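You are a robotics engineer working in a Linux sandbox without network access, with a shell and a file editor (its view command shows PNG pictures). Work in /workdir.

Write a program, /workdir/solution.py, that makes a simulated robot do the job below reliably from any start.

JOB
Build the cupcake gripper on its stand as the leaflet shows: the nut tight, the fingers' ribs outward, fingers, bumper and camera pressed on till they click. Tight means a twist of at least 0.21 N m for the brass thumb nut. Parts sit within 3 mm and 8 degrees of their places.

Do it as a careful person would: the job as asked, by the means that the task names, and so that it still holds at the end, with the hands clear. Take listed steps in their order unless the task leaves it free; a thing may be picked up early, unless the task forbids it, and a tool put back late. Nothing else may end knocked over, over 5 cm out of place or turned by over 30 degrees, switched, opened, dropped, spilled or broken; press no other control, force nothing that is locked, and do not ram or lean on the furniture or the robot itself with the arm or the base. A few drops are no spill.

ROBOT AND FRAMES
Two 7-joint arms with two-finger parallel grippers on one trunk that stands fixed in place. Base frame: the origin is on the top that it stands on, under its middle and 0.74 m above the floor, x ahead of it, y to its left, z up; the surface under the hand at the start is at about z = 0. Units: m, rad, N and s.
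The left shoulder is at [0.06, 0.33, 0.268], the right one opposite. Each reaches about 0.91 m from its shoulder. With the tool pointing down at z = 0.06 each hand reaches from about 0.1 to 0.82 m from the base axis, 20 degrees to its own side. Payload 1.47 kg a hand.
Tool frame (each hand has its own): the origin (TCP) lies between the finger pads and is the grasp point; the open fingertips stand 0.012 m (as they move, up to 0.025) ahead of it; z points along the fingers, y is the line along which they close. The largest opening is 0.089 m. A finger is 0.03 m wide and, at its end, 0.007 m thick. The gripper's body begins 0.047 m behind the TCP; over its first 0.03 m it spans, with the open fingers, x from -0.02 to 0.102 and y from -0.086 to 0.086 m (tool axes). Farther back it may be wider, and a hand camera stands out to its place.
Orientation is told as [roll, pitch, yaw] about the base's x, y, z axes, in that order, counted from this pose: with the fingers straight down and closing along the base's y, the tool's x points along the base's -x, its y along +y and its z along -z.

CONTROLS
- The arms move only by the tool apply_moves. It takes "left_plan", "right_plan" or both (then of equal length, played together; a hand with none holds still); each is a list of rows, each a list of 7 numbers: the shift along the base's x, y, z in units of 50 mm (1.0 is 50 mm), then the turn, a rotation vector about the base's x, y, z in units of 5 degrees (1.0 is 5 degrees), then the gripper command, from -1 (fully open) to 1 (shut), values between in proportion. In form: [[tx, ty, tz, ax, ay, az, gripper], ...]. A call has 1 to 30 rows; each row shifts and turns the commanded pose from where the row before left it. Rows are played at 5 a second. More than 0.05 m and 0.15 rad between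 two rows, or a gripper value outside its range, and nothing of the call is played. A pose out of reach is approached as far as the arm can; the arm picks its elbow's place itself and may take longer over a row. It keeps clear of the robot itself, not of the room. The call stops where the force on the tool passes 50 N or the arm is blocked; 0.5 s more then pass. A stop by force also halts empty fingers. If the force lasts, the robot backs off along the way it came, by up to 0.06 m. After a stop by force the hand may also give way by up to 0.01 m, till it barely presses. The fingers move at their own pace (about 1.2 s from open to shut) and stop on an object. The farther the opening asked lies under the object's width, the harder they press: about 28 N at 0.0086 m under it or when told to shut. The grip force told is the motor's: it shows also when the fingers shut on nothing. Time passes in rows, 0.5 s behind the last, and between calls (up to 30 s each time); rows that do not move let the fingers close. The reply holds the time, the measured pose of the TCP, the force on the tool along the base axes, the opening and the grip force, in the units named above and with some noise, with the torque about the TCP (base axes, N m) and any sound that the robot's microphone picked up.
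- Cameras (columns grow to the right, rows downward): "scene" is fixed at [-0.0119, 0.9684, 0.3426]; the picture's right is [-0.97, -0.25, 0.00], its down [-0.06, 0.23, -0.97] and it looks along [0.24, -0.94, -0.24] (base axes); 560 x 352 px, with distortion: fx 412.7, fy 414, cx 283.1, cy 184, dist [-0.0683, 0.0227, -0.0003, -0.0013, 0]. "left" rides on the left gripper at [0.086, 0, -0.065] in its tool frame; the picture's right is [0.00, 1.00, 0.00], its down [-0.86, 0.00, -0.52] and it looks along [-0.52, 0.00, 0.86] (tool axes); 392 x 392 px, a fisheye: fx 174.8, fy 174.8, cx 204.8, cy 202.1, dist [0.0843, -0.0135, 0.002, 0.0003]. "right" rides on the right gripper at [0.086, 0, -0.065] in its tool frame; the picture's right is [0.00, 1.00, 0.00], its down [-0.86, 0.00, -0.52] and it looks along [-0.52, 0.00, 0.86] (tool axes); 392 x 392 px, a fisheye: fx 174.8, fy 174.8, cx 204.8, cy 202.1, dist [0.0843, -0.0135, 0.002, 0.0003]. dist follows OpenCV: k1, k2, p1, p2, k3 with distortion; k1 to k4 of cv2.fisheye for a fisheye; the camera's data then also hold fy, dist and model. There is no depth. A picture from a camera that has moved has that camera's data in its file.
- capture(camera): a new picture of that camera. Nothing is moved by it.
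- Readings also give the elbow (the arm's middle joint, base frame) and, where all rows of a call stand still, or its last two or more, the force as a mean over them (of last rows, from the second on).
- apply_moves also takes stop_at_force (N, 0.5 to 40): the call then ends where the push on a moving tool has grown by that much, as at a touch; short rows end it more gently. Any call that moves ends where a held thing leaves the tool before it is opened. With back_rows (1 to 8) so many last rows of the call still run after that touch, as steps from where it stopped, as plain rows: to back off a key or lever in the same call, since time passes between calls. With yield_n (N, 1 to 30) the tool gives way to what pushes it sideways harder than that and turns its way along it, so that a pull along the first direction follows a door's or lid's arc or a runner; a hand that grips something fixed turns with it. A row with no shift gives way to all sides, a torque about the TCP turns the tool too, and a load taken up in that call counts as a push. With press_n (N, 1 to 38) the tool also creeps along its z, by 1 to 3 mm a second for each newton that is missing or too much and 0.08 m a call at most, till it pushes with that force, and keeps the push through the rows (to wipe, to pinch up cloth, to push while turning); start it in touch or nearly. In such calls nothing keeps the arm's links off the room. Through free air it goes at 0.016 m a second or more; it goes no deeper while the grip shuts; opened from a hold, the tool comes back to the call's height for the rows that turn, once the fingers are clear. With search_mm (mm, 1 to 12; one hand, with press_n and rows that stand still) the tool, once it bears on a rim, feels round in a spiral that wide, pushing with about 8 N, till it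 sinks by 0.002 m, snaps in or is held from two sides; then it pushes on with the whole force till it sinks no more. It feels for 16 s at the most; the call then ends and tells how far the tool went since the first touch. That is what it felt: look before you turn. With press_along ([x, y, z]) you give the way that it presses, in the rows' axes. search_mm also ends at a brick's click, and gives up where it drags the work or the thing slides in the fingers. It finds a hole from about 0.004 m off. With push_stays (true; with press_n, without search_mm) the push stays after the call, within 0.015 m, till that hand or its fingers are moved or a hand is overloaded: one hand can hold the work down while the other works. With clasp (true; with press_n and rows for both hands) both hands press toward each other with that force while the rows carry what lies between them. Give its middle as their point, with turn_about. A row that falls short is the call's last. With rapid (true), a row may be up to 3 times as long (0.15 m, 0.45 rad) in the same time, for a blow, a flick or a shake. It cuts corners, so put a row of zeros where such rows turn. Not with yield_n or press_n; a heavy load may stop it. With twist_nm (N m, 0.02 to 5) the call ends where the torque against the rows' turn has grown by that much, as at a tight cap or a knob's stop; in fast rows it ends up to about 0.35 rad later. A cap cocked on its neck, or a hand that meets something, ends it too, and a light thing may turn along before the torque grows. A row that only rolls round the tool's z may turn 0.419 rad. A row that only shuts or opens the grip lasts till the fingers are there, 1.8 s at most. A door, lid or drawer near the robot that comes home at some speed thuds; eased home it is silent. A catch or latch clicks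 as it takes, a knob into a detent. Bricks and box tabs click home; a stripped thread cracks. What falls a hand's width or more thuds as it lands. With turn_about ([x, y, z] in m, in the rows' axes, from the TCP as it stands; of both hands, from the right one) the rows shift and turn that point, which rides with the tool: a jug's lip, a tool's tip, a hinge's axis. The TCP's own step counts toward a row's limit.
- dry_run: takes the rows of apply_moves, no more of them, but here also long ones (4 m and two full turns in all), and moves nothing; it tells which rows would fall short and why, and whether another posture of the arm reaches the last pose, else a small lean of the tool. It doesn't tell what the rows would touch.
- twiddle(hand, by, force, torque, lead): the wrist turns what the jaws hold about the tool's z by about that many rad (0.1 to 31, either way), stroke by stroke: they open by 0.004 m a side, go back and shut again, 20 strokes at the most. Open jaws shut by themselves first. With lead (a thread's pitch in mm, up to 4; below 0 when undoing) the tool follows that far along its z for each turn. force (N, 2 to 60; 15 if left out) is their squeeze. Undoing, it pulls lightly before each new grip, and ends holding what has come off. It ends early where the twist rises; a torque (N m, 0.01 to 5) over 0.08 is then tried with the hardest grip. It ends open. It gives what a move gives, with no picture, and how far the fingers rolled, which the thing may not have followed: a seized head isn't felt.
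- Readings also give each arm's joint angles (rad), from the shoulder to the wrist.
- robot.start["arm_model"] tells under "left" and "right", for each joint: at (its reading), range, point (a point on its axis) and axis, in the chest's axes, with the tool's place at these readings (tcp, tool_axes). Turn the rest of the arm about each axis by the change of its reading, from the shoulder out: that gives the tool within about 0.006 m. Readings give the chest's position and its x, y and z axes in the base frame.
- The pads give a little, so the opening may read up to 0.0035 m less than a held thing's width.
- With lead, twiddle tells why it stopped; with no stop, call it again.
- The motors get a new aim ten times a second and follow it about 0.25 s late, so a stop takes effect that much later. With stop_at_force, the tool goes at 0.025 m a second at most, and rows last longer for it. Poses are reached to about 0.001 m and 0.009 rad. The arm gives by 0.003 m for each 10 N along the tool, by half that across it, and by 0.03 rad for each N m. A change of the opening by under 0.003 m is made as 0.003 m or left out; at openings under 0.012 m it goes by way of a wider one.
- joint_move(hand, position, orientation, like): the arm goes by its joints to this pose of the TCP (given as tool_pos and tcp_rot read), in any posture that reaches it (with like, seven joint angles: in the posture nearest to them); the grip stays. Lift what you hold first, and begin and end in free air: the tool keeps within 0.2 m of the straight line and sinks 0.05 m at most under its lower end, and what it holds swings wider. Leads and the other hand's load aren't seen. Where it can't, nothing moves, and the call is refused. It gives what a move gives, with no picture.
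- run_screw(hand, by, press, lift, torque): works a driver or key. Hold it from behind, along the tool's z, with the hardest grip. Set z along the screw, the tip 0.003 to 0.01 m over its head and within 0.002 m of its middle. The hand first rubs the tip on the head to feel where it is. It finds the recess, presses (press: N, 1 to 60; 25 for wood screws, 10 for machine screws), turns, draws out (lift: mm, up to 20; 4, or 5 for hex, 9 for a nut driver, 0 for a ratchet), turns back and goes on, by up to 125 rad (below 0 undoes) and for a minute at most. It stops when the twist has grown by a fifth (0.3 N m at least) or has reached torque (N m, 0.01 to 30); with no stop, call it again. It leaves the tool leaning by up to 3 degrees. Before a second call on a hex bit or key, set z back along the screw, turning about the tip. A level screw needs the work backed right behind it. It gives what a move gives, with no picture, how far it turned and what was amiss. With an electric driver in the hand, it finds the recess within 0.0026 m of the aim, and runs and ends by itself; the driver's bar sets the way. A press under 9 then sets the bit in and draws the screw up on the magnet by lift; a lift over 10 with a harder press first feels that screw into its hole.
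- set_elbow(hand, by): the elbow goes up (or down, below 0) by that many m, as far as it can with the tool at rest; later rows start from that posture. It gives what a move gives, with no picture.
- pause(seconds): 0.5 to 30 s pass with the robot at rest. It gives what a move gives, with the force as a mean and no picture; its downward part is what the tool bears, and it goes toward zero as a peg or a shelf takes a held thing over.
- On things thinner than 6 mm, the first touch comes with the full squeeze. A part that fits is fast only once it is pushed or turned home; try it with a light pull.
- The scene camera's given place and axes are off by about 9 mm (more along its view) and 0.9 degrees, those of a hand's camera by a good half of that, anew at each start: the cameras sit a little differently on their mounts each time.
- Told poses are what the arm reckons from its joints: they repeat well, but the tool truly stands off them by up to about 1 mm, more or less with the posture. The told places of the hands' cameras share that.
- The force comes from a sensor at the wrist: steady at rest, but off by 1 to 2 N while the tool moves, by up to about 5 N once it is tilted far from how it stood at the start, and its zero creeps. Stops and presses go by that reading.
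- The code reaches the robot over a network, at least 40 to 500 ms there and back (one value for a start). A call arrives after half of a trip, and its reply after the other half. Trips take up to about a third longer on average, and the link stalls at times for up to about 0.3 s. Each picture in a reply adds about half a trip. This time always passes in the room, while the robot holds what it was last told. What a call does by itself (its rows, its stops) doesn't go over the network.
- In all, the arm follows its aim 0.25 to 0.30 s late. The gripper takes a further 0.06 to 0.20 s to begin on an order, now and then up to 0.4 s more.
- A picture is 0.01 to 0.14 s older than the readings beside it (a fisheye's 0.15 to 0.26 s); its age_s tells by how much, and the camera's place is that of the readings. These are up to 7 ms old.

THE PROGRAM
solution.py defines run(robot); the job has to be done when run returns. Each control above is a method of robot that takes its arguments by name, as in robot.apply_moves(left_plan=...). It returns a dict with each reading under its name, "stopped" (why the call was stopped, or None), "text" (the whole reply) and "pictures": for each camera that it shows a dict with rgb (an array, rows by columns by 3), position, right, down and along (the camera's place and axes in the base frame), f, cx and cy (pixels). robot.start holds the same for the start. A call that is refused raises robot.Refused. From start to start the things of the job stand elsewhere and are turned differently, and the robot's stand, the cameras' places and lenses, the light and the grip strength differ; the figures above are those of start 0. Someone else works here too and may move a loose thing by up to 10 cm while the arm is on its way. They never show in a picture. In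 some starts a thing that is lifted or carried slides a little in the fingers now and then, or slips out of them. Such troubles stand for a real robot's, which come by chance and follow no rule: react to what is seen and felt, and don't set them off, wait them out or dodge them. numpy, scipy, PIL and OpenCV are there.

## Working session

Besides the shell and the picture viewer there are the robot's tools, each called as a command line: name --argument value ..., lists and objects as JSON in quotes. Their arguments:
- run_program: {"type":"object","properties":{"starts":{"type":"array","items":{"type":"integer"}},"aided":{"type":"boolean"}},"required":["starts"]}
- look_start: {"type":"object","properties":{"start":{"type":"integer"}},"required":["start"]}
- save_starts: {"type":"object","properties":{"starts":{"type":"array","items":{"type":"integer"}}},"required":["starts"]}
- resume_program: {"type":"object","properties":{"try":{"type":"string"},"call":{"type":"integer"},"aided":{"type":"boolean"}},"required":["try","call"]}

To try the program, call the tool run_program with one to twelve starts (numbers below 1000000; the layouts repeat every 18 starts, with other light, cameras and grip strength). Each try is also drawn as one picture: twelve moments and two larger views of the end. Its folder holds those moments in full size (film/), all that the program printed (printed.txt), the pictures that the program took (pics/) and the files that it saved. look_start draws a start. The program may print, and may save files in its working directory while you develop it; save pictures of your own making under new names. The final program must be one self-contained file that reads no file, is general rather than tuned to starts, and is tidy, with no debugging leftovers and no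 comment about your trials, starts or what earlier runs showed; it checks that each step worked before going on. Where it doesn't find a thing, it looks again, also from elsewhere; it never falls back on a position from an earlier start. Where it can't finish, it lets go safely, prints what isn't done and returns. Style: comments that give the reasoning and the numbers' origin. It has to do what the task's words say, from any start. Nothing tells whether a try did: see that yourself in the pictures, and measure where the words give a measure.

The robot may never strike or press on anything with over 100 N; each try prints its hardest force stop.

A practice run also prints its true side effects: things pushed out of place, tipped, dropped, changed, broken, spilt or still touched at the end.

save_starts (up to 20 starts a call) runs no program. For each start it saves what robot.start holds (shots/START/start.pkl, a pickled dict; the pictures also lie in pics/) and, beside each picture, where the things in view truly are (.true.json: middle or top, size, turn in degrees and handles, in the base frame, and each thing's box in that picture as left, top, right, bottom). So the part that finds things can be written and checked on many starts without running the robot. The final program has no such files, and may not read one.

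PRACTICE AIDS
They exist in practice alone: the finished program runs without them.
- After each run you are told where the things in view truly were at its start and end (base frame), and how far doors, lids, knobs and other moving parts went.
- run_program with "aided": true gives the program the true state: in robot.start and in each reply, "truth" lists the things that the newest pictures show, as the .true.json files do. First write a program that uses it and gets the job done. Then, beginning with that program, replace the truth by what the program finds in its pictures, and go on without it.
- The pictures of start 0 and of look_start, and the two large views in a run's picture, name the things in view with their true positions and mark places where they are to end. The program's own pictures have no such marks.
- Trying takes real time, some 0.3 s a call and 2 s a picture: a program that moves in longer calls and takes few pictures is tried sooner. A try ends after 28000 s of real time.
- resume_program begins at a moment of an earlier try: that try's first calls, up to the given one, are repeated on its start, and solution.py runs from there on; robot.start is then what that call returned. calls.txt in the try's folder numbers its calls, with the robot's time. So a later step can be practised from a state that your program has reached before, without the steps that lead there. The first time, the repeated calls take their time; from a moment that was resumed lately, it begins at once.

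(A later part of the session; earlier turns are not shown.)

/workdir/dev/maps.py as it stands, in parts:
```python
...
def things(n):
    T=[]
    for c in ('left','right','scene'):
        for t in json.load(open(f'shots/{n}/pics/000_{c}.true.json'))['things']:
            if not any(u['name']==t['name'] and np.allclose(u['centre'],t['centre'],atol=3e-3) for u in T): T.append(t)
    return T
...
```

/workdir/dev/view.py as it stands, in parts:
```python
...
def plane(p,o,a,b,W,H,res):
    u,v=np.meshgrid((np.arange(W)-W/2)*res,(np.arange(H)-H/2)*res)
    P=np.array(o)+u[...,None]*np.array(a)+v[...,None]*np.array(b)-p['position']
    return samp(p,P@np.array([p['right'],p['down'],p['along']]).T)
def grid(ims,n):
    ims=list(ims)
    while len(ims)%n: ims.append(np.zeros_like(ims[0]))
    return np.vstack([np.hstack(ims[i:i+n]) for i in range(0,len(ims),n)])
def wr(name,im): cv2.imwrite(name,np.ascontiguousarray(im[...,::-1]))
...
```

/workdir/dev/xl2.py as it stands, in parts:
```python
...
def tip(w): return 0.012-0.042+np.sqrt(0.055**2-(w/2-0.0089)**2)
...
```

View /workdir/tmp/a.png

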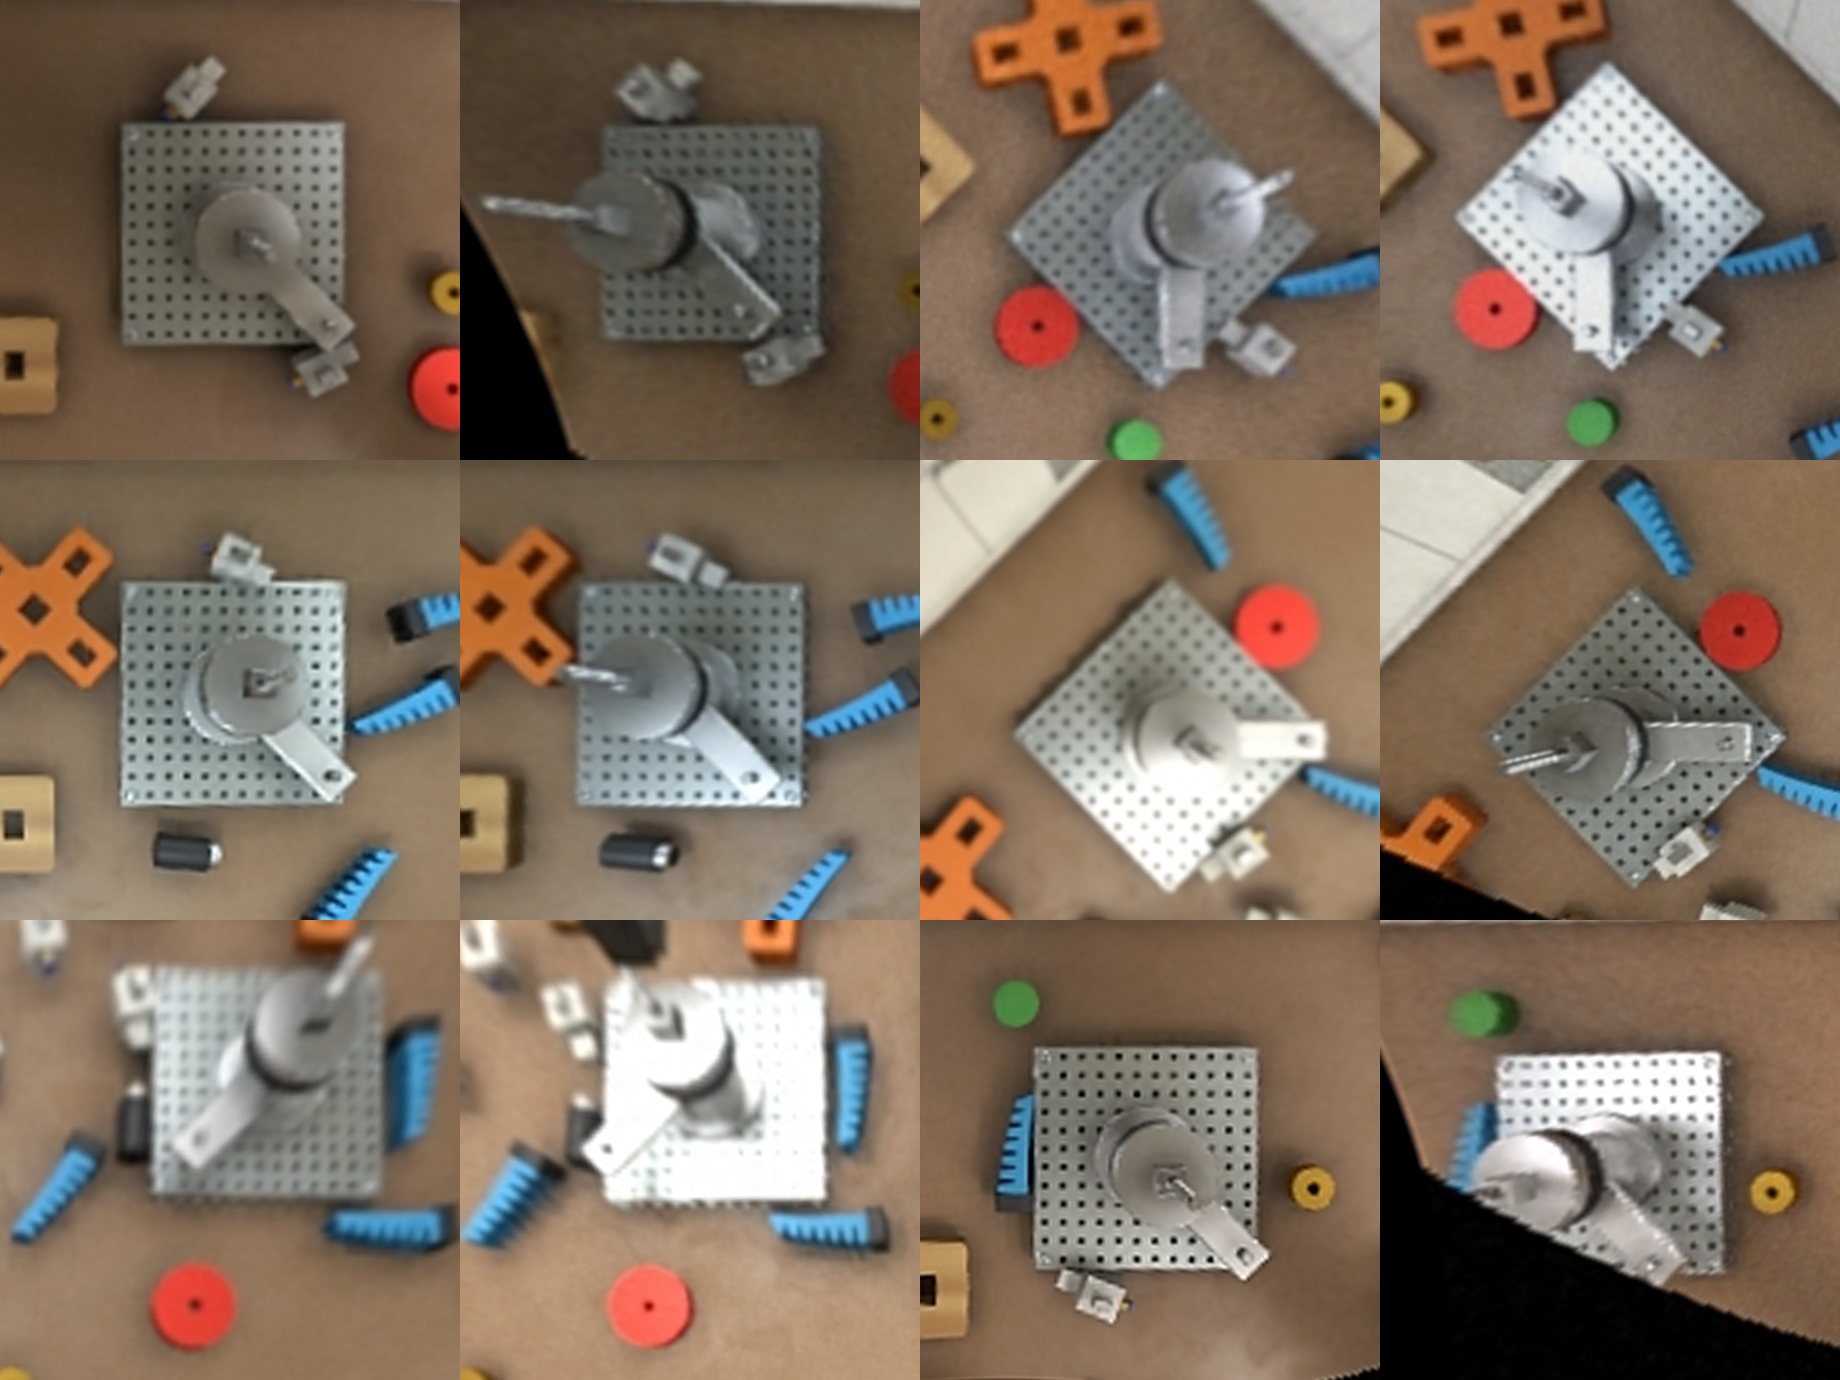

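```bash
cd /workdir && cat > /tmp/z.py <<'E'
import sys; sys.path.insert(0,'dev')
from view import *
for r in ('003','004'):
    L=pickle.load(open(f'runs/{r}_start0/log.pkl','rb'))
    for tag,p,rd in L:
        im=p['rgb']; 
        print(r,tag,np.round(p['position'],2),'body',im[360:375,190:220].mean((0,1)).round(0),'med',np.median(im[60:200,100:300].reshape(-1,3),0),'mean',im.mean((0,1)).round(0))
L=pickle.load(open(f'runs/003_start0/log.pkl','rb'))
wr('tmp/a.png',grid([l[1]['rgb'] for l in L][:20],5))
E
python3 /tmp/z.py
```

```text
003 stand 0 [0.28 0.08 0.3 ] body [129. 129. 127.] med [101.   89.   71.5] mean [90. 80. 69.]
003 stand 0 [0.3  0.08 0.22] body [133. 132. 131.] med [111. 102.  93.] mean [94. 84. 74.]
003 stand -60 [0.33 0.08 0.22] body [123. 119. 115.] med [96. 90. 80.] mean [86. 78. 70.]
003 stand -120 [0.33 0.11 0.22] body [131. 129. 128.] med [120. 106.  96.] mean [90. 81. 72.]
003 stand 60 [0.33 0.03 0.22] body [120. 118. 116.] med [109. 107.  96.] mean [97. 89. 79.]
003 stand 120 [0.33 0.08 0.22] body [120. 117. 114.] med [117. 102.  88.] mean [91. 81. 70.]
003 standside [0.19 0.08 0.15] body [128. 122. 116.] med [122. 105.  87.] mean [100.  88.  77.]
003 standside [0.19 0.08 0.11] body [116. 110. 104.] med [109.  91.  73.] mean [89. 79. 69.]
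003 mount top [0.2  0.14 0.14] body [123. 119. 115.] med [112.  92.  74.] mean [95. 82. 70.]
003 mount obl [0.15 0.07 0.13] body [119. 114. 108.] med [118.  97.  79.] mean [93. 83. 73.]
003 mount top [0.19 0.14 0.14] body [119. 116. 114.] med [104.  85.  68.] mean [83. 72. 61.]
003 mount obl [0.13 0.18 0.13] body [131. 129. 127.] med [119.  98.  79.] mean [90. 77. 65.]
003 hub [0.37 0.22 0.13] body [142. 140. 138.] med [123.  93.  53.] mean [98. 81. 68.]
003 mount obl [0.25 0.34 0.12] body [140. 136. 132.] med [148. 117.  78.] mean [101.  84.  66.]
003 mount side [0.22 0.34 0.07] body [97. 82. 65.] med [108.  84.  59.] mean [90. 76. 59.]
003 finger [ 0.22 -0.1   0.12] body [159. 154. 149.] med [123. 100.  78.] mean [100.  87.  75.]
003 disc [ 0.12 -0.03  0.12] body [181. 179. 175.] med [144. 109.  86.] mean [115.  94.  80.]
003 bumper [ 0.42 -0.17  0.11] body [189. 184. 179.] med [146. 119.  92.] mean [118. 102.  84.]
003 finger [ 0.35 -0.36  0.12] body [195. 192. 188.] med [150. 124.  98.] mean [126. 108.  91.]
003 finger side [ 0.24 -0.29  0.11] body [120. 106.  91.] med [133. 107.  84.] mean [108.  92.  74.]
003 finger end [ 0.27 -0.42  0.2 ] body [139. 132. 120.] med [139. 113.  90.] mean [116. 100.  81.]
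003 cam [ 0.41 -0.18  0.19] body [155. 148. 141.] med [135. 110.  86.] mean [118. 103.  88.]
004 finger top [ 0.22 -0.05  0.27] body [126. 122. 119.] med [94. 76. 60.] mean [78. 68. 58.]
004 finger top [ 0.24 -0.05  0.26] body [144. 141. 139.] med [107.  86.  67.] mean [88. 77. 66.]
004 cam top [ 0.41 -0.02  0.2 ] body [130. 129. 127.] med [106.  88.  70.] mean [94. 86. 76.]
004 bumper top [ 0.41 -0.03  0.2 ] body [127. 126. 122.] med [103.  85.  67.] mean [91. 82. 72.]
004 bumper side [ 0.4  -0.04  0.2 ] body [129. 128. 126.] med [104.  85.  67.] mean [89. 80. 70.]
004 finger side [ 0.2  -0.01  0.1 ] body [122. 115. 109.] med [115.  93.  73.] mean [85. 71. 60.]
004 pole [0.23 0.02 0.27] body [117. 109. 102.] med [103.  83.  66.] mean [80. 71. 61.]
004 pole [0.1  0.22 0.2 ] body [109.  97.  85.] med [115.  94.  75.] mean [86. 76. 64.]
004 grip [0.3  0.   0.35] body [101.  90.  80.] med [96. 81. 59.] mean [92. 85. 75.]
004 grip [0.3  0.   0.35] body [109.  97.  87.] med [104.  86.  64.] mean [98. 91. 80.]
004 grip [0.3  0.   0.35] body [105.  94.  84.] med [100.  84.  62.] mean [95. 88. 77.]
```

View /workdir/tmp/a.png

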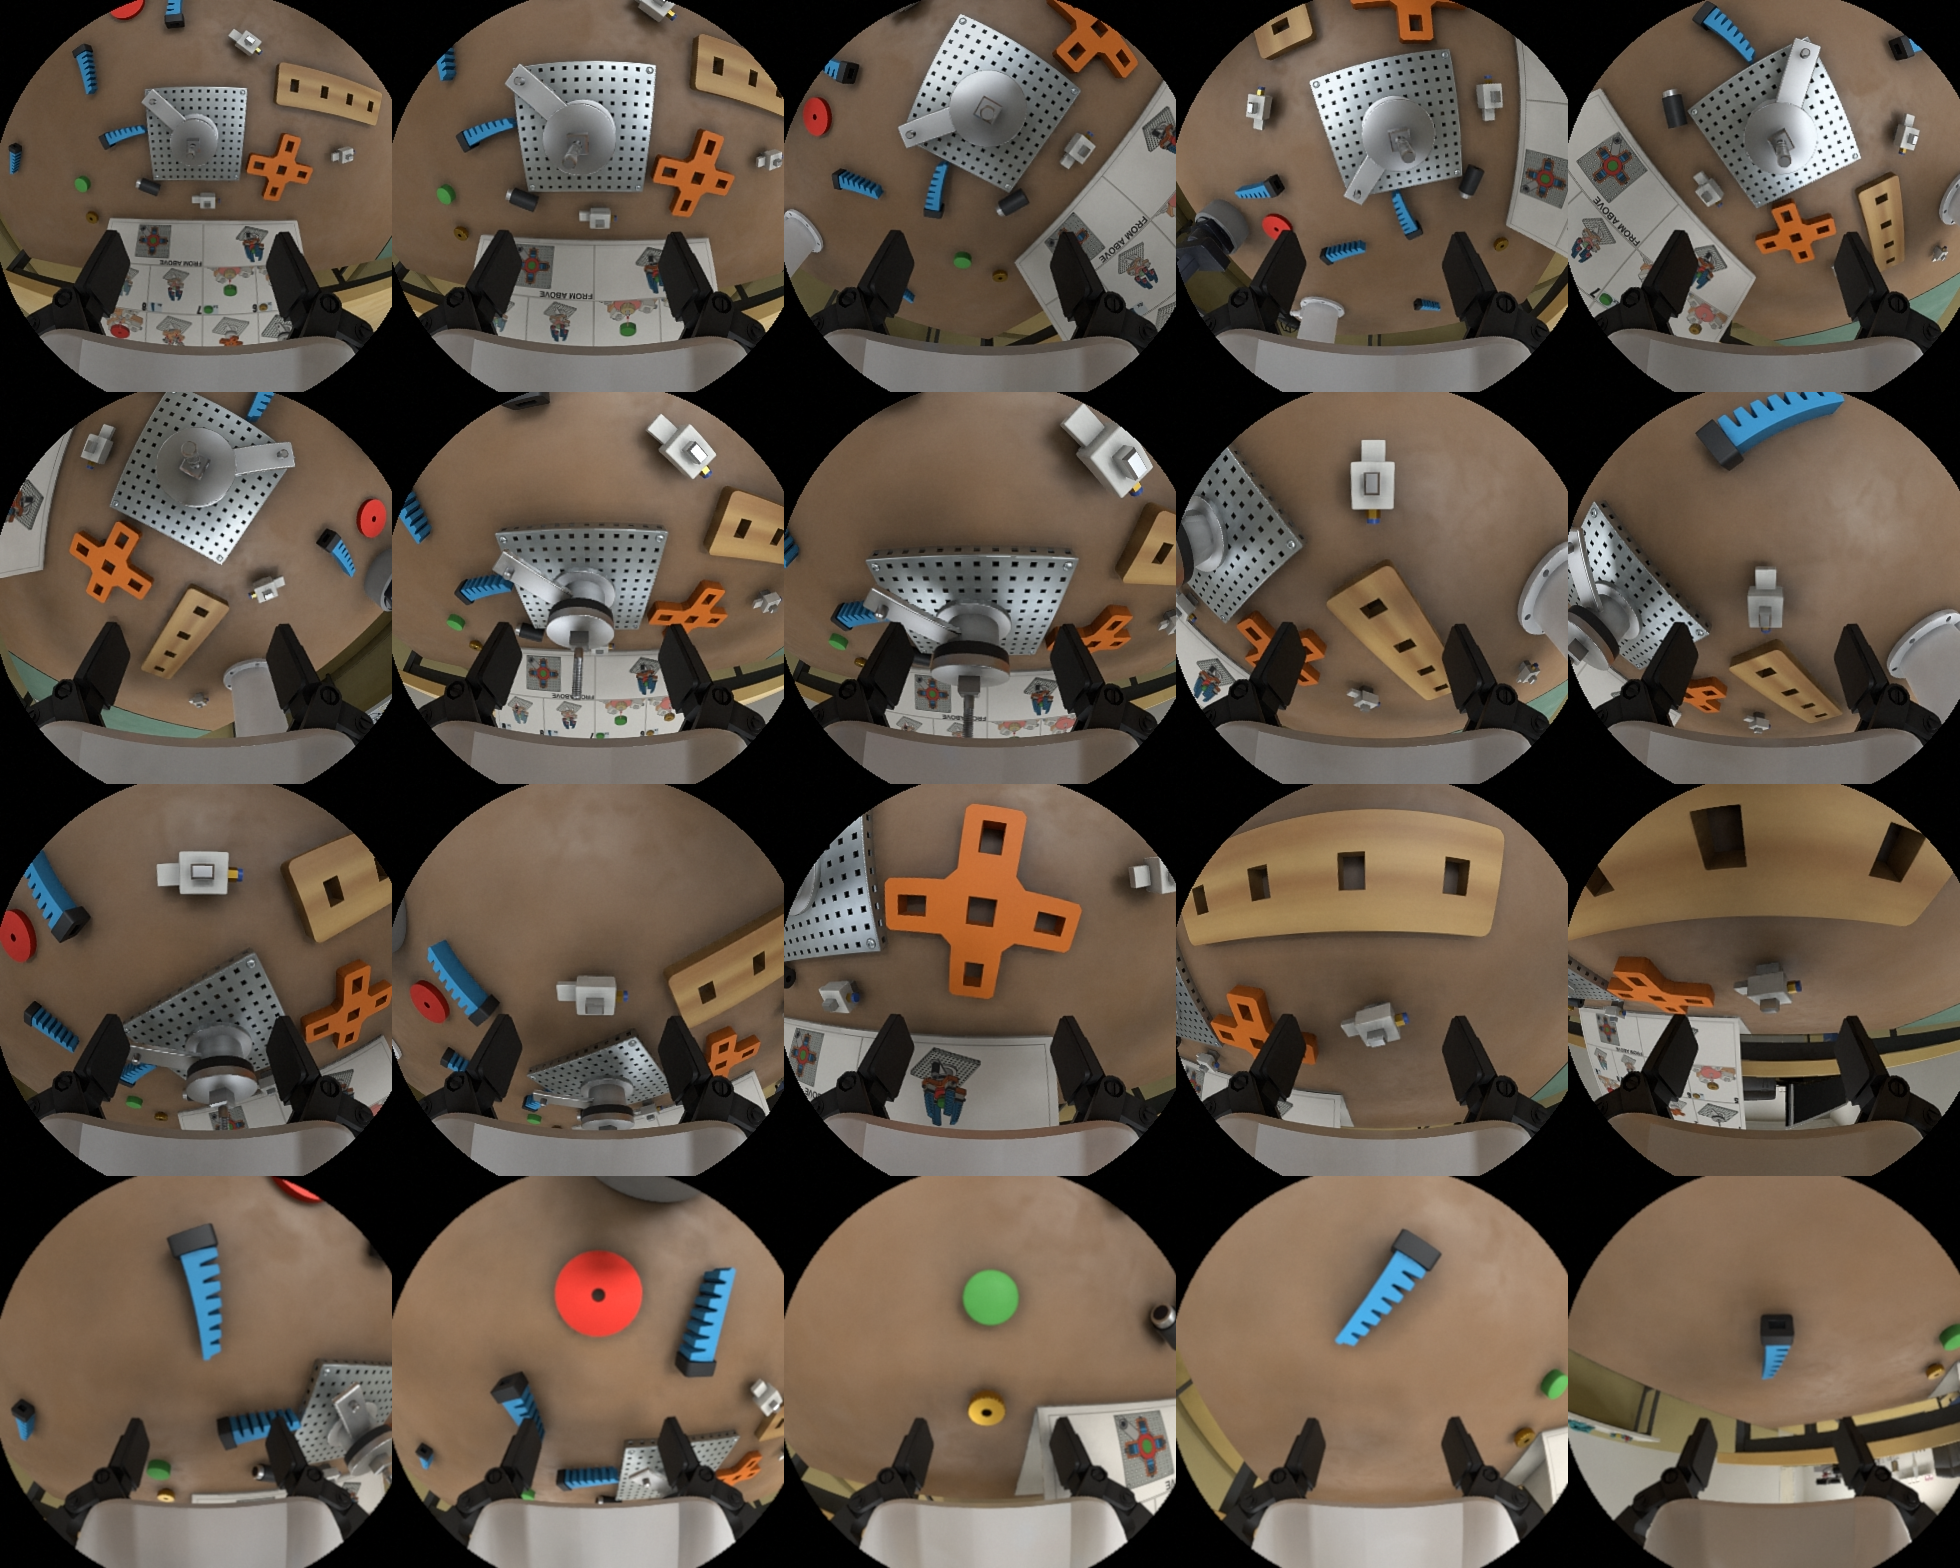

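```bash
cd /workdir && cat > /tmp/z.py <<'E'
import sys,json; sys.path.insert(0,'dev')
from view import *
from cal0 import proj
import collections
D=collections.defaultdict(list)
for n in range(18):
    s=pickle.load(open(f'shots/{n}/start.pkl','rb'))
    for c in ('left','right'):
        p=s['pictures'][c]; im=p['rgb'].astype('f4')
        top=plane(p,[0.3,p['position'][1]*0.7,0],[0,-1,0],[-1,0,0],100,60,0.006).reshape(-1,3).astype('f4'); top=top[top.sum(1)>60]
        t=np.median(top,0); N=im/t
        print(n,c,t,np.round(t/t[1],2),round(p['f']),round(p['cx']),round(p['cy']),np.round(p['dist'],3), 'noise',np.round(np.median(np.abs(im-cv2.medianBlur(p['rgb'],3))[80:200,100:300].mean(2)),2))
        for th in json.load(open(f'shots/{n}/pics/000_{c}.true.json'))['things']:
            l,u,r,b=th['box']
            if np.linalg.norm(np.array(th['centre'][:2])-p['position'][:2])>0.25 or u<25 or b>230: continue
            px=N[max(0,u-2):b+3,max(0,l-2):r+3].reshape(-1,3); px=px[px.sum(1)>0.2]
            ch=px/px.sum(1,keepdims=True); d=np.linalg.norm(ch-1/3,axis=1)*np.sqrt(px.sum(1)) if 'camera' not in th['name'] else -px.sum(1)
            k=np.argsort(-d)[:max(3,len(d)//6)]; D[th['name']].append(np.median(px[k],0))
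        D['table'].extend((top/t)[::400])
for k,v in D.items():
    v=np.array(v); ch=v/v.mean(1,keepdims=True)
    print(k,len(v)); 
    for q in (2,50,98): print('   ',q,'r-g %.2f b-g %.2f lum %.2f'%(np.percentile(ch[:,0]-ch[:,1],q),np.percentile(ch[:,2]-ch[:,1],q),np.percentile(v.mean(1),q)))
E
python3 /tmp/z.py
```

```text
0 left [111.  92.  75.] [1.21 1.   0.82] 175 205 202 [ 0.084 -0.014  0.002  0.   ] noise 0.67
0 right [127. 102.  80.] [1.25 1.   0.78] 175 205 202 [ 0.084 -0.014  0.002  0.   ] noise 0.33Traceback (most recent call last):
  File "/tmp/z.py", line 14, in <module>
    l,u,r,b=th['box']
            ~~^^^^^^^
KeyError: 'box'
```

```bash
cd /workdir && sed -i "s/            l,u,r,b=th\['box'\]/            if 'box' not in th: continue\n            l,u,r,b=th['box']/" /tmp/z.py && python3 /tmp/z.py
```

```text
0 left [111.  92.  75.] [1.21 1.   0.82] 175 205 202 [ 0.084 -0.014  0.002  0.   ] noise 0.67
0 right [127. 102.  80.] [1.25 1.   0.78] 175 205 202 [ 0.084 -0.014  0.002  0.   ] noise 0.33
1 left [112.  97.  78.] [1.15 1.   0.8 ] 175 205 202 [ 0.084 -0.014  0.002  0.   ] noise 0.67
1 right [122. 103.  81.] [1.18 1.   0.79] 175 205 202 [ 0.084 -0.014  0.002  0.   ] noise 0.33
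2 left [142. 111.  87.] [1.28 1.   0.78] 175 205 202 [ 0.084 -0.014  0.002  0.   ] noise 1.33
2 right [152. 126. 102.] [1.21 1.   0.81] 175 205 202 [ 0.084 -0.014  0.002  0.   ] noise 0.33
3 left [124. 115.  99.] [1.08 1.   0.86] 175 205 202 [ 0.084 -0.014  0.002  0.   ] noise 1.0
3 right [145. 110.  83.] [1.32 1.   0.75] 175 205 202 [ 0.084 -0.014  0.002  0.   ] noise 0.33
4 left [106.  82.  61.] [1.29 1.   0.74] 175 205 202 [ 0.084 -0.014  0.002  0.   ] noise 0.33
4 right [114.  94.  73.] [1.21 1.   0.78] 175 205 202 [ 0.084 -0.014  0.002  0.   ] noise 0.67
5 left [121.  99.  78.] [1.22 1.   0.79] 175 205 202 [ 0.084 -0.014  0.002  0.   ] noise 0.67
5 right [123.  99.  77.] [1.24 1.   0.78] 175 205 202 [ 0.084 -0.014  0.002  0.   ] noise 0.67
6 left [131. 104.  79.] [1.26 1.   0.76] 175 205 202 [ 0.084 -0.014  0.002  0.   ] noise 0.67
6 right [161. 125.  96.] [1.29 1.   0.77] 175 205 202 [ 0.084 -0.014  0.002  0.   ] noise 1.0
7 left [148. 120.  93.] [1.23 1.   0.78] 175 205 202 [ 0.084 -0.014  0.002  0.   ] noise 0.33
7 right [165. 132. 101.] [1.25 1.   0.77] 175 205 202 [ 0.084 -0.014  0.002  0.   ] noise 0.67
8 left [146. 114.  86.] [1.28 1.   0.75] 175 205 202 [ 0.084 -0.014  0.002  0.   ] noise 0.67
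8 right [140. 112.  86.] [1.25 1.   0.77] 175 205 202 [ 0.084 -0.014  0.002  0.   ] noise 0.33
9 left [146. 119.  93.] [1.23 1.   0.78] 175 205 202 [ 0.084 -0.014  0.002  0.   ] noise 1.0
9 right [124. 104.  82.] [1.19 1.   0.79] 175 205 202 [ 0.084 -0.014  0.002  0.   ] noise 0.33
10 left [125. 101.  80.] [1.24 1.   0.79] 175 205 202 [ 0.084 -0.014  0.002  0.   ] noise 0.33
10 right [113.  90.  73.] [1.26 1.   0.81] 175 205 202 [ 0.084 -0.014  0.002  0.   ] noise 1.0
11 left [155. 128. 102.] [1.21 1.   0.8 ] 175 205 202 [ 0.084 -0.014  0.002  0.   ] noise 0.33
11 right [137. 112.  87.] [1.22 1.   0.78] 175 205 202 [ 0.084 -0.014  0.002  0.   ] noise 0.67
12 left [136. 114.  96.] [1.19 1.   0.84] 175 205 202 [ 0.084 -0.014  0.002  0.   ] noise 1.0
12 right [115.  95.  78.] [1.21 1.   0.82] 175 205 202 [ 0.084 -0.014  0.002  0.   ] noise 1.0
13 left [133. 117.  94.] [1.14 1.   0.8 ] 175 205 202 [ 0.084 -0.014  0.002  0.   ] noise 0.67
13 right [138. 120.  98.] [1.15 1.   0.82] 175 205 202 [ 0.084 -0.014  0.002  0.   ] noise 0.33
14 left [147. 124.  99.] [1.19 1.   0.8 ] 175 205 202 [ 0.084 -0.014  0.002  0.   ] noise 1.0
14 right [153. 121.  91.] [1.26 1.   0.75] 175 205 202 [ 0.084 -0.014  0.002  0.   ] noise 0.67
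15 left [103.  83.  62.] [1.24 1.   0.75] 175 205 202 [ 0.084 -0.014  0.002  0.   ] noise 0.33
15 right [110.  93.  74.] [1.18 1.   0.8 ] 175 205 202 [ 0.084 -0.014  0.002  0.   ] noise 0.67
16 left [130. 112.  93.] [1.16 1.   0.83] 175 205 202 [ 0.084 -0.014  0.002  0.   ] noise 0.33
16 right [120.  95.  73.] [1.26 1.   0.77] 175 205 202 [ 0.084 -0.014  0.002  0.   ] noise 1.0
17 left [116.  87.  59.] [1.33 1.   0.68] 175 205 202 [ 0.084 -0.014  0.002  0.   ] noise 1.0
17 right [142. 112.  80.] [1.27 1.   0.71] 175 205 202 [ 0.084 -0.014  0.002  0.   ] noise 0.33
orange cross hub 11
    2 r-g 0.45 b-g -0.54 lum 0.97
    50 r-g 0.49 b-g -0.43 lum 1.09
    98 r-g 0.56 b-g -0.36 lum 1.18
white finger mount 43
    2 r-g -0.21 b-g 0.18 lum 1.41
    50 r-g -0.17 b-g 0.22 lum 1.74
    98 r-g -0.14 b-g 0.28 lum 2.08
black camera 16
    2 r-g -0.17 b-g 0.07 lum 0.39
    50 r-g -0.14 b-g 0.15 lum 0.45
    98 r-g -0.10 b-g 0.22 lum 0.52
blue finger 70
    2 r-g -0.63 b-g 0.46 lum 1.03
    50 r-g -0.57 b-g 0.62 lum 1.31
    98 r-g -0.46 b-g 0.67 lum 1.57
parts board 10
    2 r-g 0.01 b-g -0.19 lum 0.95
    50 r-g 0.05 b-g -0.14 lum 1.24
    98 r-g 0.10 b-g -0.10 lum 1.38
table 535
    2 r-g -0.20 b-g -0.49 lum 0.53
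    50 r-g -0.00 b-g 0.00 lum 1.06
    98 r-g 0.49 b-g 0.27 lum 1.99
brass thumb nut 19
    2 r-g -0.20 b-g -0.72 lum 0.62
    50 r-g 0.07 b-g -0.66 lum 0.91
    98 r-g 0.12 b-g 0.19 lum 2.45
green palm bumper 16
    2 r-g -0.83 b-g -0.57 lum 0.92
    50 r-g -0.79 b-g -0.51 lum 1.07
    98 r-g -0.77 b-g -0.47 lum 1.22
red clamp disc 17
    2 r-g 0.74 b-g -0.01 lum 0.74
    50 r-g 1.15 b-g 0.02 lum 0.89
    98 r-g 1.27 b-g 0.08 lum 1.24
```

```bash
mkdir -p /workdir/src && cd /workdir && cat > src/10_geometry.py <<'E'
import itertools

import cv2
import numpy as np
from scipy import ndimage
from scipy.optimize import least_squares
from scipy.spatial import ConvexHull
from scipy.spatial.transform import Rotation

MM = 0.001
DEG = np.pi / 180
EX, EY, EZ = np.eye(3)
HANDS = ('left', 'right')


class GiveUp(Exception):
    """The job can't go on; the text says why."""


class Retry(Exception):
    """A step went wrong in a way that a new look and a new plan may mend."""


# --------------------------------------------------------------------------
# Frames (4 x 4 matrices) and solids made of convex pieces
# --------------------------------------------------------------------------

def unit(v):
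    return np.asarray(v, float) / np.linalg.norm(v)


def turn(rotvec):
    return Rotation.from_rotvec(rotvec).as_matrix()


def frame(rot=np.eye(3), pos=(0, 0, 0)):
    pose = np.eye(4)
    pose[:3, :3], pose[:3, 3] = rot, pos
    return pose


def flat(x, y, yaw, z=0.0):
    """An upright frame."""
    return frame(turn(yaw * EZ), (x, y, z))


def shifted(pose, by):
    return frame(pose[:3, :3], pose[:3, 3] + by)


def carried(pose, points):
    """Points of a frame (or of a stack of frames), told in the outer frame."""
    return points @ np.swapaxes(pose[..., :3, :3], -1, -2) + pose[..., None, :3, 3]


def inverse(pose):
    return frame(pose[:3, :3].T, -pose[:3, :3].T @ pose[:3, 3])


def rotation_between(a, b):
    """The rotation vector (outer axes) that takes frame a to frame b."""
    return Rotation.from_matrix(b[:3, :3] @ a[:3, :3].T).as_rotvec()


def yaw_of(pose):
    return np.arctan2(pose[1, 0], pose[0, 0])


def wrap(angle, period=2 * np.pi):
    return (angle + period / 2) % period - period / 2


def levelling(down):
    """The shortest rotation that makes a direction point straight down."""
    axis = np.cross(down, -EZ)
    if np.linalg.norm(axis) < 1e-6:
        return np.eye(3) if down[2] < 0 else turn(np.pi * EY)
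    return turn(unit(axis) * np.arccos(np.clip(-down[2], -1, 1)))


class Piece:
    """A convex solid of one paint, from its corners in mm."""

    def __init__(self, corners, paint):
        self.corners, self.paint = np.asarray(corners, float) * MM, paint
        self.hull = ConvexHull(self.corners)
        self.planes = np.unique(self.hull.equations.round(6), axis=0)
        self.middle = self.corners.mean(0)

    def skin(self, spacing):
        """The corners, and points on the faces about that far apart."""
        points = [self.corners]
        for a, b, c in self.corners[self.hull.simplices]:
            n = int(max(np.linalg.norm([a - b, b - c, c - a], axis=1)) / spacing * 2) + 1
            i, j = np.triu_indices(n + 1)
            points.append(a + np.outer(i, b - a) / n + np.outer(j - i, c - a) / n)
        points = np.vstack(points)
        first = np.unique(np.round(points / spacing), axis=0, return_index=True)[1]
        return points[np.union1d(first, np.arange(len(self.corners)))]


def box(x, y, z, paint):
    return Piece(list(itertools.product(x, y, z)), paint)


def rod(radius, z, paint, at=(0, 0), sides=20):
    angles = np.arange(sides) * 2 * np.pi / sides
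    return Piece([(at[0] + radius * np.cos(a), at[1] + radius * np.sin(a), h)
                  for a in angles for h in z], paint)


def slab(outline, span, across, paint):
    """A plane outline drawn out over a span of the axis with that number."""
    return Piece([np.insert(np.array(p, float), across, s) for p in outline for s in span], paint)


class Shape:
    """A union of convex pieces."""

    def __init__(self, *pieces):
        self.pieces = pieces
        self.corners = np.vstack([p.corners for p in pieces])
        self.middle = (self.corners.min(0) + self.corners.max(0)) / 2
        self.radius = np.linalg.norm(self.corners - self.middle, axis=1).max()
        self.planes = np.vstack([p.planes for p in pieces])
        self.firsts = np.cumsum([0] + [len(p.planes) for p in pieces[:-1]])

    def distance(self, points):
        """Distance of points from the surface: negative inside, too small off an edge."""
        heights = points @ self.planes[:, :3].T + self.planes[:, 3]
        return np.maximum.reduceat(heights, self.firsts, axis=-1).min(-1)

    def skin(self, spacing):
        points = np.vstack([p.skin(spacing) for p in self.pieces])
        return points[self.distance(points) > -0.1 * MM]


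class Thing:
    """A shape at a place in the base frame."""

    def __init__(self, shape, pose):
        self.shape, self.pose = shape, pose

    @property
    def middle(self):
        return carried(self.pose, self.shape.middle)[0]

    def distance(self, points):
        return self.shape.distance((points - self.pose[:3, 3]) @ self.pose[:3, :3])
E
cat > src/20_shapes.py <<'E'


# --------------------------------------------------------------------------
# The things. Sizes are in mm, measured on the parts, the stand and the robot.
# Each part's frame has its origin under its middle, z up as it sits when built.
# --------------------------------------------------------------------------

HOLE_PITCH = 12.7 * MM      # the stand's plate has 12 x 12 holes at half an inch
PLATE_TOP = 12 * MM
SLOT_RADIUS = 44 * MM       # of the hub's four slots, and so of mounts and fingers
PEG_RADIUS = 80 * MM        # of the camera's peg

# The stand's x axis runs along its bracket, over a corner of the plate.
BRACKET = box((0, 92), (-12.5, 12.5), (34, 40), 'metal')
STAND = Shape(slab([(107.8, 0), (0, 107.8), (-107.8, 0), (0, -107.8)], (0, 12), 2, 'metal'),
              rod(35, (12, 20), 'metal'), rod(25, (20, 50), 'metal'), rod(32, (50, 66), 'metal'),
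              rod(11.3, (66, 80), 'metal', sides=4), rod(4, (80, 122), 'metal', sides=8),
              BRACKET, rod(4, (40, 50), 'metal', at=(80, 0), sides=8))
BOARD = Shape(box((-112, 112), (-33, 33), (0, 15), 'wood'))
# The leaflet is a tent; its x axis points from its front foot to its back.
LEAFLET = Shape(slab([(0, 0), (193, 0), (193, 265), (186, 265)], (-210, 210), 1, 'white'))

HUB = Shape(box((-62.5, 62.5), (-17, 17), (0, 15), 'orange'),
            box((-17, 17), (-62.5, 62.5), (0, 15), 'orange'),
            rod(40.5, (0, 15), 'orange', sides=4))
MOUNT = Shape(box((-9, 9), (-6, 6), (0, 13), 'white'),             # peg for the hub's slot
              box((-13, 13), (-11.75, 11.75), (13, 29), 'white'),  # body
              box((-28, -13), (-6, 6), (13, 19), 'white'),         # tongue, under the disc
              box((-6, 6), (-4, 4), (29, 38), 'white'),            # peg for the finger
              box((13, 22.5), (-3, 3), (18, 24), 'brass'))         # hose fitting
DISC = Shape(rod(28, (0, 9), 'red', sides=32))
NUT = Shape(rod(14.6, (0, 16), 'brass'))
BUMPER = Shape(rod(16, (0, 17), 'green'))
CAMERA = Shape(rod(12, (0, 37), 'black'), rod(8.5, (37, 43), 'metal', sides=12))
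# A finger bends toward -x; these are (z, smooth side, tips of the ribs).
FINGER_PROFILE = [(12, -8, 11.5), (30, -9, 9.5), (45, -10.5, 6.5), (60, -12.5, 2.5), (77, -16, -2.5)]
FINGER = Shape(box((-12, 12), (-12, 12), (0, 12), 'black'),
               *[slab([(a[1], a[0]), (a[2], a[0]), (b[1], b[0]), (b[2], b[0])], (-10, 10), 1, 'blue')
                 for a, b in zip(FINGER_PROFILE, FINGER_PROFILE[1:])])

# The robot's camera mast between the arms, and an arm's foot and column.
MAST = Shape(rod(52, (0, 60), 'black', sides=12), box((-45, 45), (-40, 40), (60, 100), 'black'),
             box((-110, 80), (-25, 25), (100, 125), 'black'),
             slab([(-20, 125), (20, 125), (-100, 800), (-140, 800)], (-20, 20), 1, 'black'))
COLUMN = Shape(rod(63, (0, 10), 'white', sides=16), rod(47, (10, 330), 'white', sides=16),
               box((-95, -40), (-15, 15), (15, 50), 'white'))

# The gripper in its tool frame, and one jaw with its links, counted from the pad's tip.
OPEN = 0.0887
PAD_HALF_WIDTH, PAD_LENGTH = 15 * MM, 37 * MM
PALM = Shape(Piece([(x * sx, y * sy, z) for x, y, z in ((24, 52, -47), (37, 48, -160))
                    for sx in (-1, 1) for sy in (-1, 1)], 'white'),
             box((-59, -30), (-21, 21), (-122, -80), 'black'),
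             slab([(73, -78), (101, -62), (114, -85), (86, -101)], (-21, 21), 1, 'black'),
             slab([(36, -128), (36, -117), (80, -88), (86, -98)], (-12, 12), 1, 'black'))
JAW = Shape(slab([(0, 0), (7, 0), (12, -37), (0, -37)], (-15, 15), 0, 'black'),
            slab([(0, -37), (16, -37), (50, -68), (46, -86), (0, -60)], (-16, 16), 0, 'black'))


def tip_ahead(opening):
    """How far the fingertips stand ahead of the TCP: they swing on 55 mm links."""
    return np.sqrt(0.055 ** 2 - (opening / 2 - 0.0089) ** 2) - 0.030


def jaw_frames(opening):
    return [frame(np.diag([side, side, 1.0]), (0, side * opening / 2, tip_ahead(opening)))
            for side in (1, -1)]


def gripper_things(tool, opening):
    return [Thing(PALM, tool)] + [Thing(JAW, tool @ jaw) for jaw in jaw_frames(opening)]
E
cat > src/30_view.py <<'E'


# --------------------------------------------------------------------------
# Pictures
# --------------------------------------------------------------------------

class View:
    """A picture of a hand's fisheye, with the camera's frame (right, down, along)."""

    def __init__(self, picture, correction=np.eye(4)):
        self.data = picture
        self.rgb = np.asarray(picture['rgb'], np.float32)
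        self.told = frame(np.column_stack([picture[k] for k in ('right', 'down', 'along')]),
                          picture['position'])
        self.pose = self.told @ correction
        self.own = []               # the robot's moving parts, as they stood
        self.table = np.ones(3)     # the table top's colour in this picture

    @property
    def eye(self):
        return self.pose[:3, 3]

    def pixels(self, points, pose=None):
        pose = self.pose if pose is None else pose
        rays = (points - pose[:3, 3]) @ pose[:3, :3]
        across = np.hypot(rays[..., 0], rays[..., 1]) + 1e-12
        angle = np.arctan2(across, rays[..., 2])
        bent = angle * np.polyval([*self.data['dist'][::-1], 1], angle ** 2) / across
        return np.stack([self.data['cx'] + self.data['f'] * bent * rays[..., 0],
                         self.data['cy'] + self.data['fy'] * bent * rays[..., 1]], -1)

    def colours(self, points):
        """The colours in which a grid of points appears, and where the lens shows them at all."""
        spots = self.pixels(points).astype(np.float32)
        radius = np.hypot(spots[..., 0] - self.data['cx'], spots[..., 1] - self.data['cy'])
        # The round picture of the lens fades out from about 198 px off its middle.
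        shown = (radius < 197) & (spots > 1).all(-1) & (spots < np.array(self.rgb.shape[1::-1]) - 2).all(-1)
        return cv2.remap(self.rgb, spots, None, cv2.INTER_CUBIC).clip(0), shown


class Patch:
    """What a view shows around a point, redrawn on a plane through that point."""

    def __init__(self, view, centre, half, size, level=False):
        self.view, self.centre, self.size, self.step = view, np.array(centre), size, 2 * half / size
        along = -EZ if level else unit(centre - view.eye)
        right = EX if level else unit(np.cross(view.pose[:3, 1], along))
        self.axes = np.column_stack([right, np.cross(along, right), along])
        self.foot = (self.centre - view.eye) @ self.axes
        rows, cols = np.indices((size, size))
        self.rgb, self.shown = view.colours(self.points(cols, rows))

    def points(self, cols, rows):
        offsets = (np.stack([cols, rows], -1) - (self.size - 1) / 2) * self.step
        return self.centre + offsets @ self.axes[:, :2].T

    def spots(self, points):
        """Columns and rows of points; those that aren't in front are left out."""
        rays = (points - self.view.eye) @ self.axes
        rays = rays[rays[:, 2] > 0.02 * self.foot[2]]
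        return (rays[:, :2] * self.foot[2] / rays[:, 2:] - self.foot[:2]) / self.step + (self.size - 1) / 2

    def fill(self, image, points, colour, zoom=1):
        spots = (self.spots(points) + 0.5) * zoom - 0.5
        if len(spots) > 2:
            outline = cv2.convexHull(np.round(spots.clip(-2e4, 2e4) * 16).astype(np.int32))
            cv2.fillConvexPoly(image, outline, colour, shift=4)

    def cover(self, outlines, margin):
        """The mask of what these sets of points hide, widened by a margin."""
        mask = np.zeros((self.size, self.size), np.uint8)
        for points in outlines:
            self.fill(mask, points, 1)
        return cv2.distanceTransform(1 - mask, cv2.DIST_L2, 3) * self.step <= margin

    def draw(self, shape, pose, paints):
        """Which share of each pixel shows each paint of a shape (drawn three times as fine)."""
        image = np.zeros((3 * self.size, 3 * self.size, len(paints)), np.uint8)
        eye = (self.view.eye - pose[:3, 3]) @ pose[:3, :3]
        for piece in sorted(shape.pieces, key=lambda p: -np.linalg.norm(p.middle - eye)):
            self.fill(image, carried(pose, piece.corners), [255 * (p == piece.paint) for p in paints], 3)
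        small = cv2.resize(image, (self.size, self.size), interpolation=cv2.INTER_AREA)
        return small.reshape(self.size, self.size, -1).astype(np.float32) / 255
E
cat > dev/load.py <<'E'
import glob,sys,pickle,json
sys.path.insert(0,'/workdir/dev')
for f in sorted(glob.glob('/workdir/src/[0-9]*.py')): exec(compile(open(f).read(),f,'exec'))
from view import grid,wr
def overlay(patch,things,col=(255,255,0),zoom=1,gain=1.0):
    im=cv2.resize(np.clip(patch.rgb*gain,0,255).astype('u1'),None,fx=zoom,fy=zoom,interpolation=cv2.INTER_CUBIC)
    for t in things:
        for p in t.shape.pieces:
            P=carried(t.pose,p.corners); S=(patch.spots(P)+0.5)*zoom-0.5
            if len(S)<len(P): continue
            S=np.round(S.clip(-5000,5000)*16).astype(int); h=p.hull; eye=(patch.view.eye-t.pose[:3,3])@t.pose[:3,:3]
            front=h.equations[:,:3]@eye+h.equations[:,3]>0
            for i,s in enumerate(h.simplices):
                for k,j in enumerate(h.neighbors[i]):
                    c=h.equations[i,:3]@h.equations[j,:3]
                    if front[i] and (not front[j] or c<0.8):
                        a,b=np.delete(s,k); cv2.line(im,tuple(S[a].tolist()),tuple(S[b].tolist()),col,1,cv2.LINE_AA,4)
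    return im
def toolpose(r,h): return frame(Rotation.from_euler('xyz',r[h+'_tcp_rot']).as_matrix()@np.diag([-1.,1,-1]),r[h+'_tool_pos'])
E
cat > /tmp/z.py <<'E'
exec(open('dev/load.py').read())
c=pickle.load(open('tmp/cal_left0.pkl','rb')); print(c); C=frame(turn(c[8:11]),c[5:8])
L=pickle.load(open('runs/003_start0/log.pkl','rb')); M=pickle.load(open('runs/004_start0/log.pkl','rb'))
st=Thing(STAND,flat(c[0],c[1],c[3]-135*DEG)); ims=[]
for i in (2,6,7):
    v=View(L[i][1],C); ims.append(overlay(Patch(v,st.middle-[0,0,0.01],0.11,620),[st],gain=1.2))
for i in (6,7):
    v=View(M[i][1],C); ims.append(overlay(Patch(v,np.array([0,0,0.13]),0.2,620),[Thing(MAST,np.eye(4)),Thing(COLUMN,flat(0.06,-0.33,0))],gain=1.6))
v=View(M[9][1],C); T=toolpose(M[9][2],'right'); ims.append(overlay(Patch(v,carried(T,np.array([0,0,-0.06]))[0],0.12,620),gripper_things(T,M[9][2]['right_width']),gain=1.6))
wr('tmp/a.png',grid(ims,3))
E
python3 /tmp/z.py
```

```text
[ 0.33975534  0.06968234  0.01193001 -0.00095813  0.0126636   0.00362031
  0.00436517  0.01066674 -0.01113335  0.00781972 -0.00399306]
```

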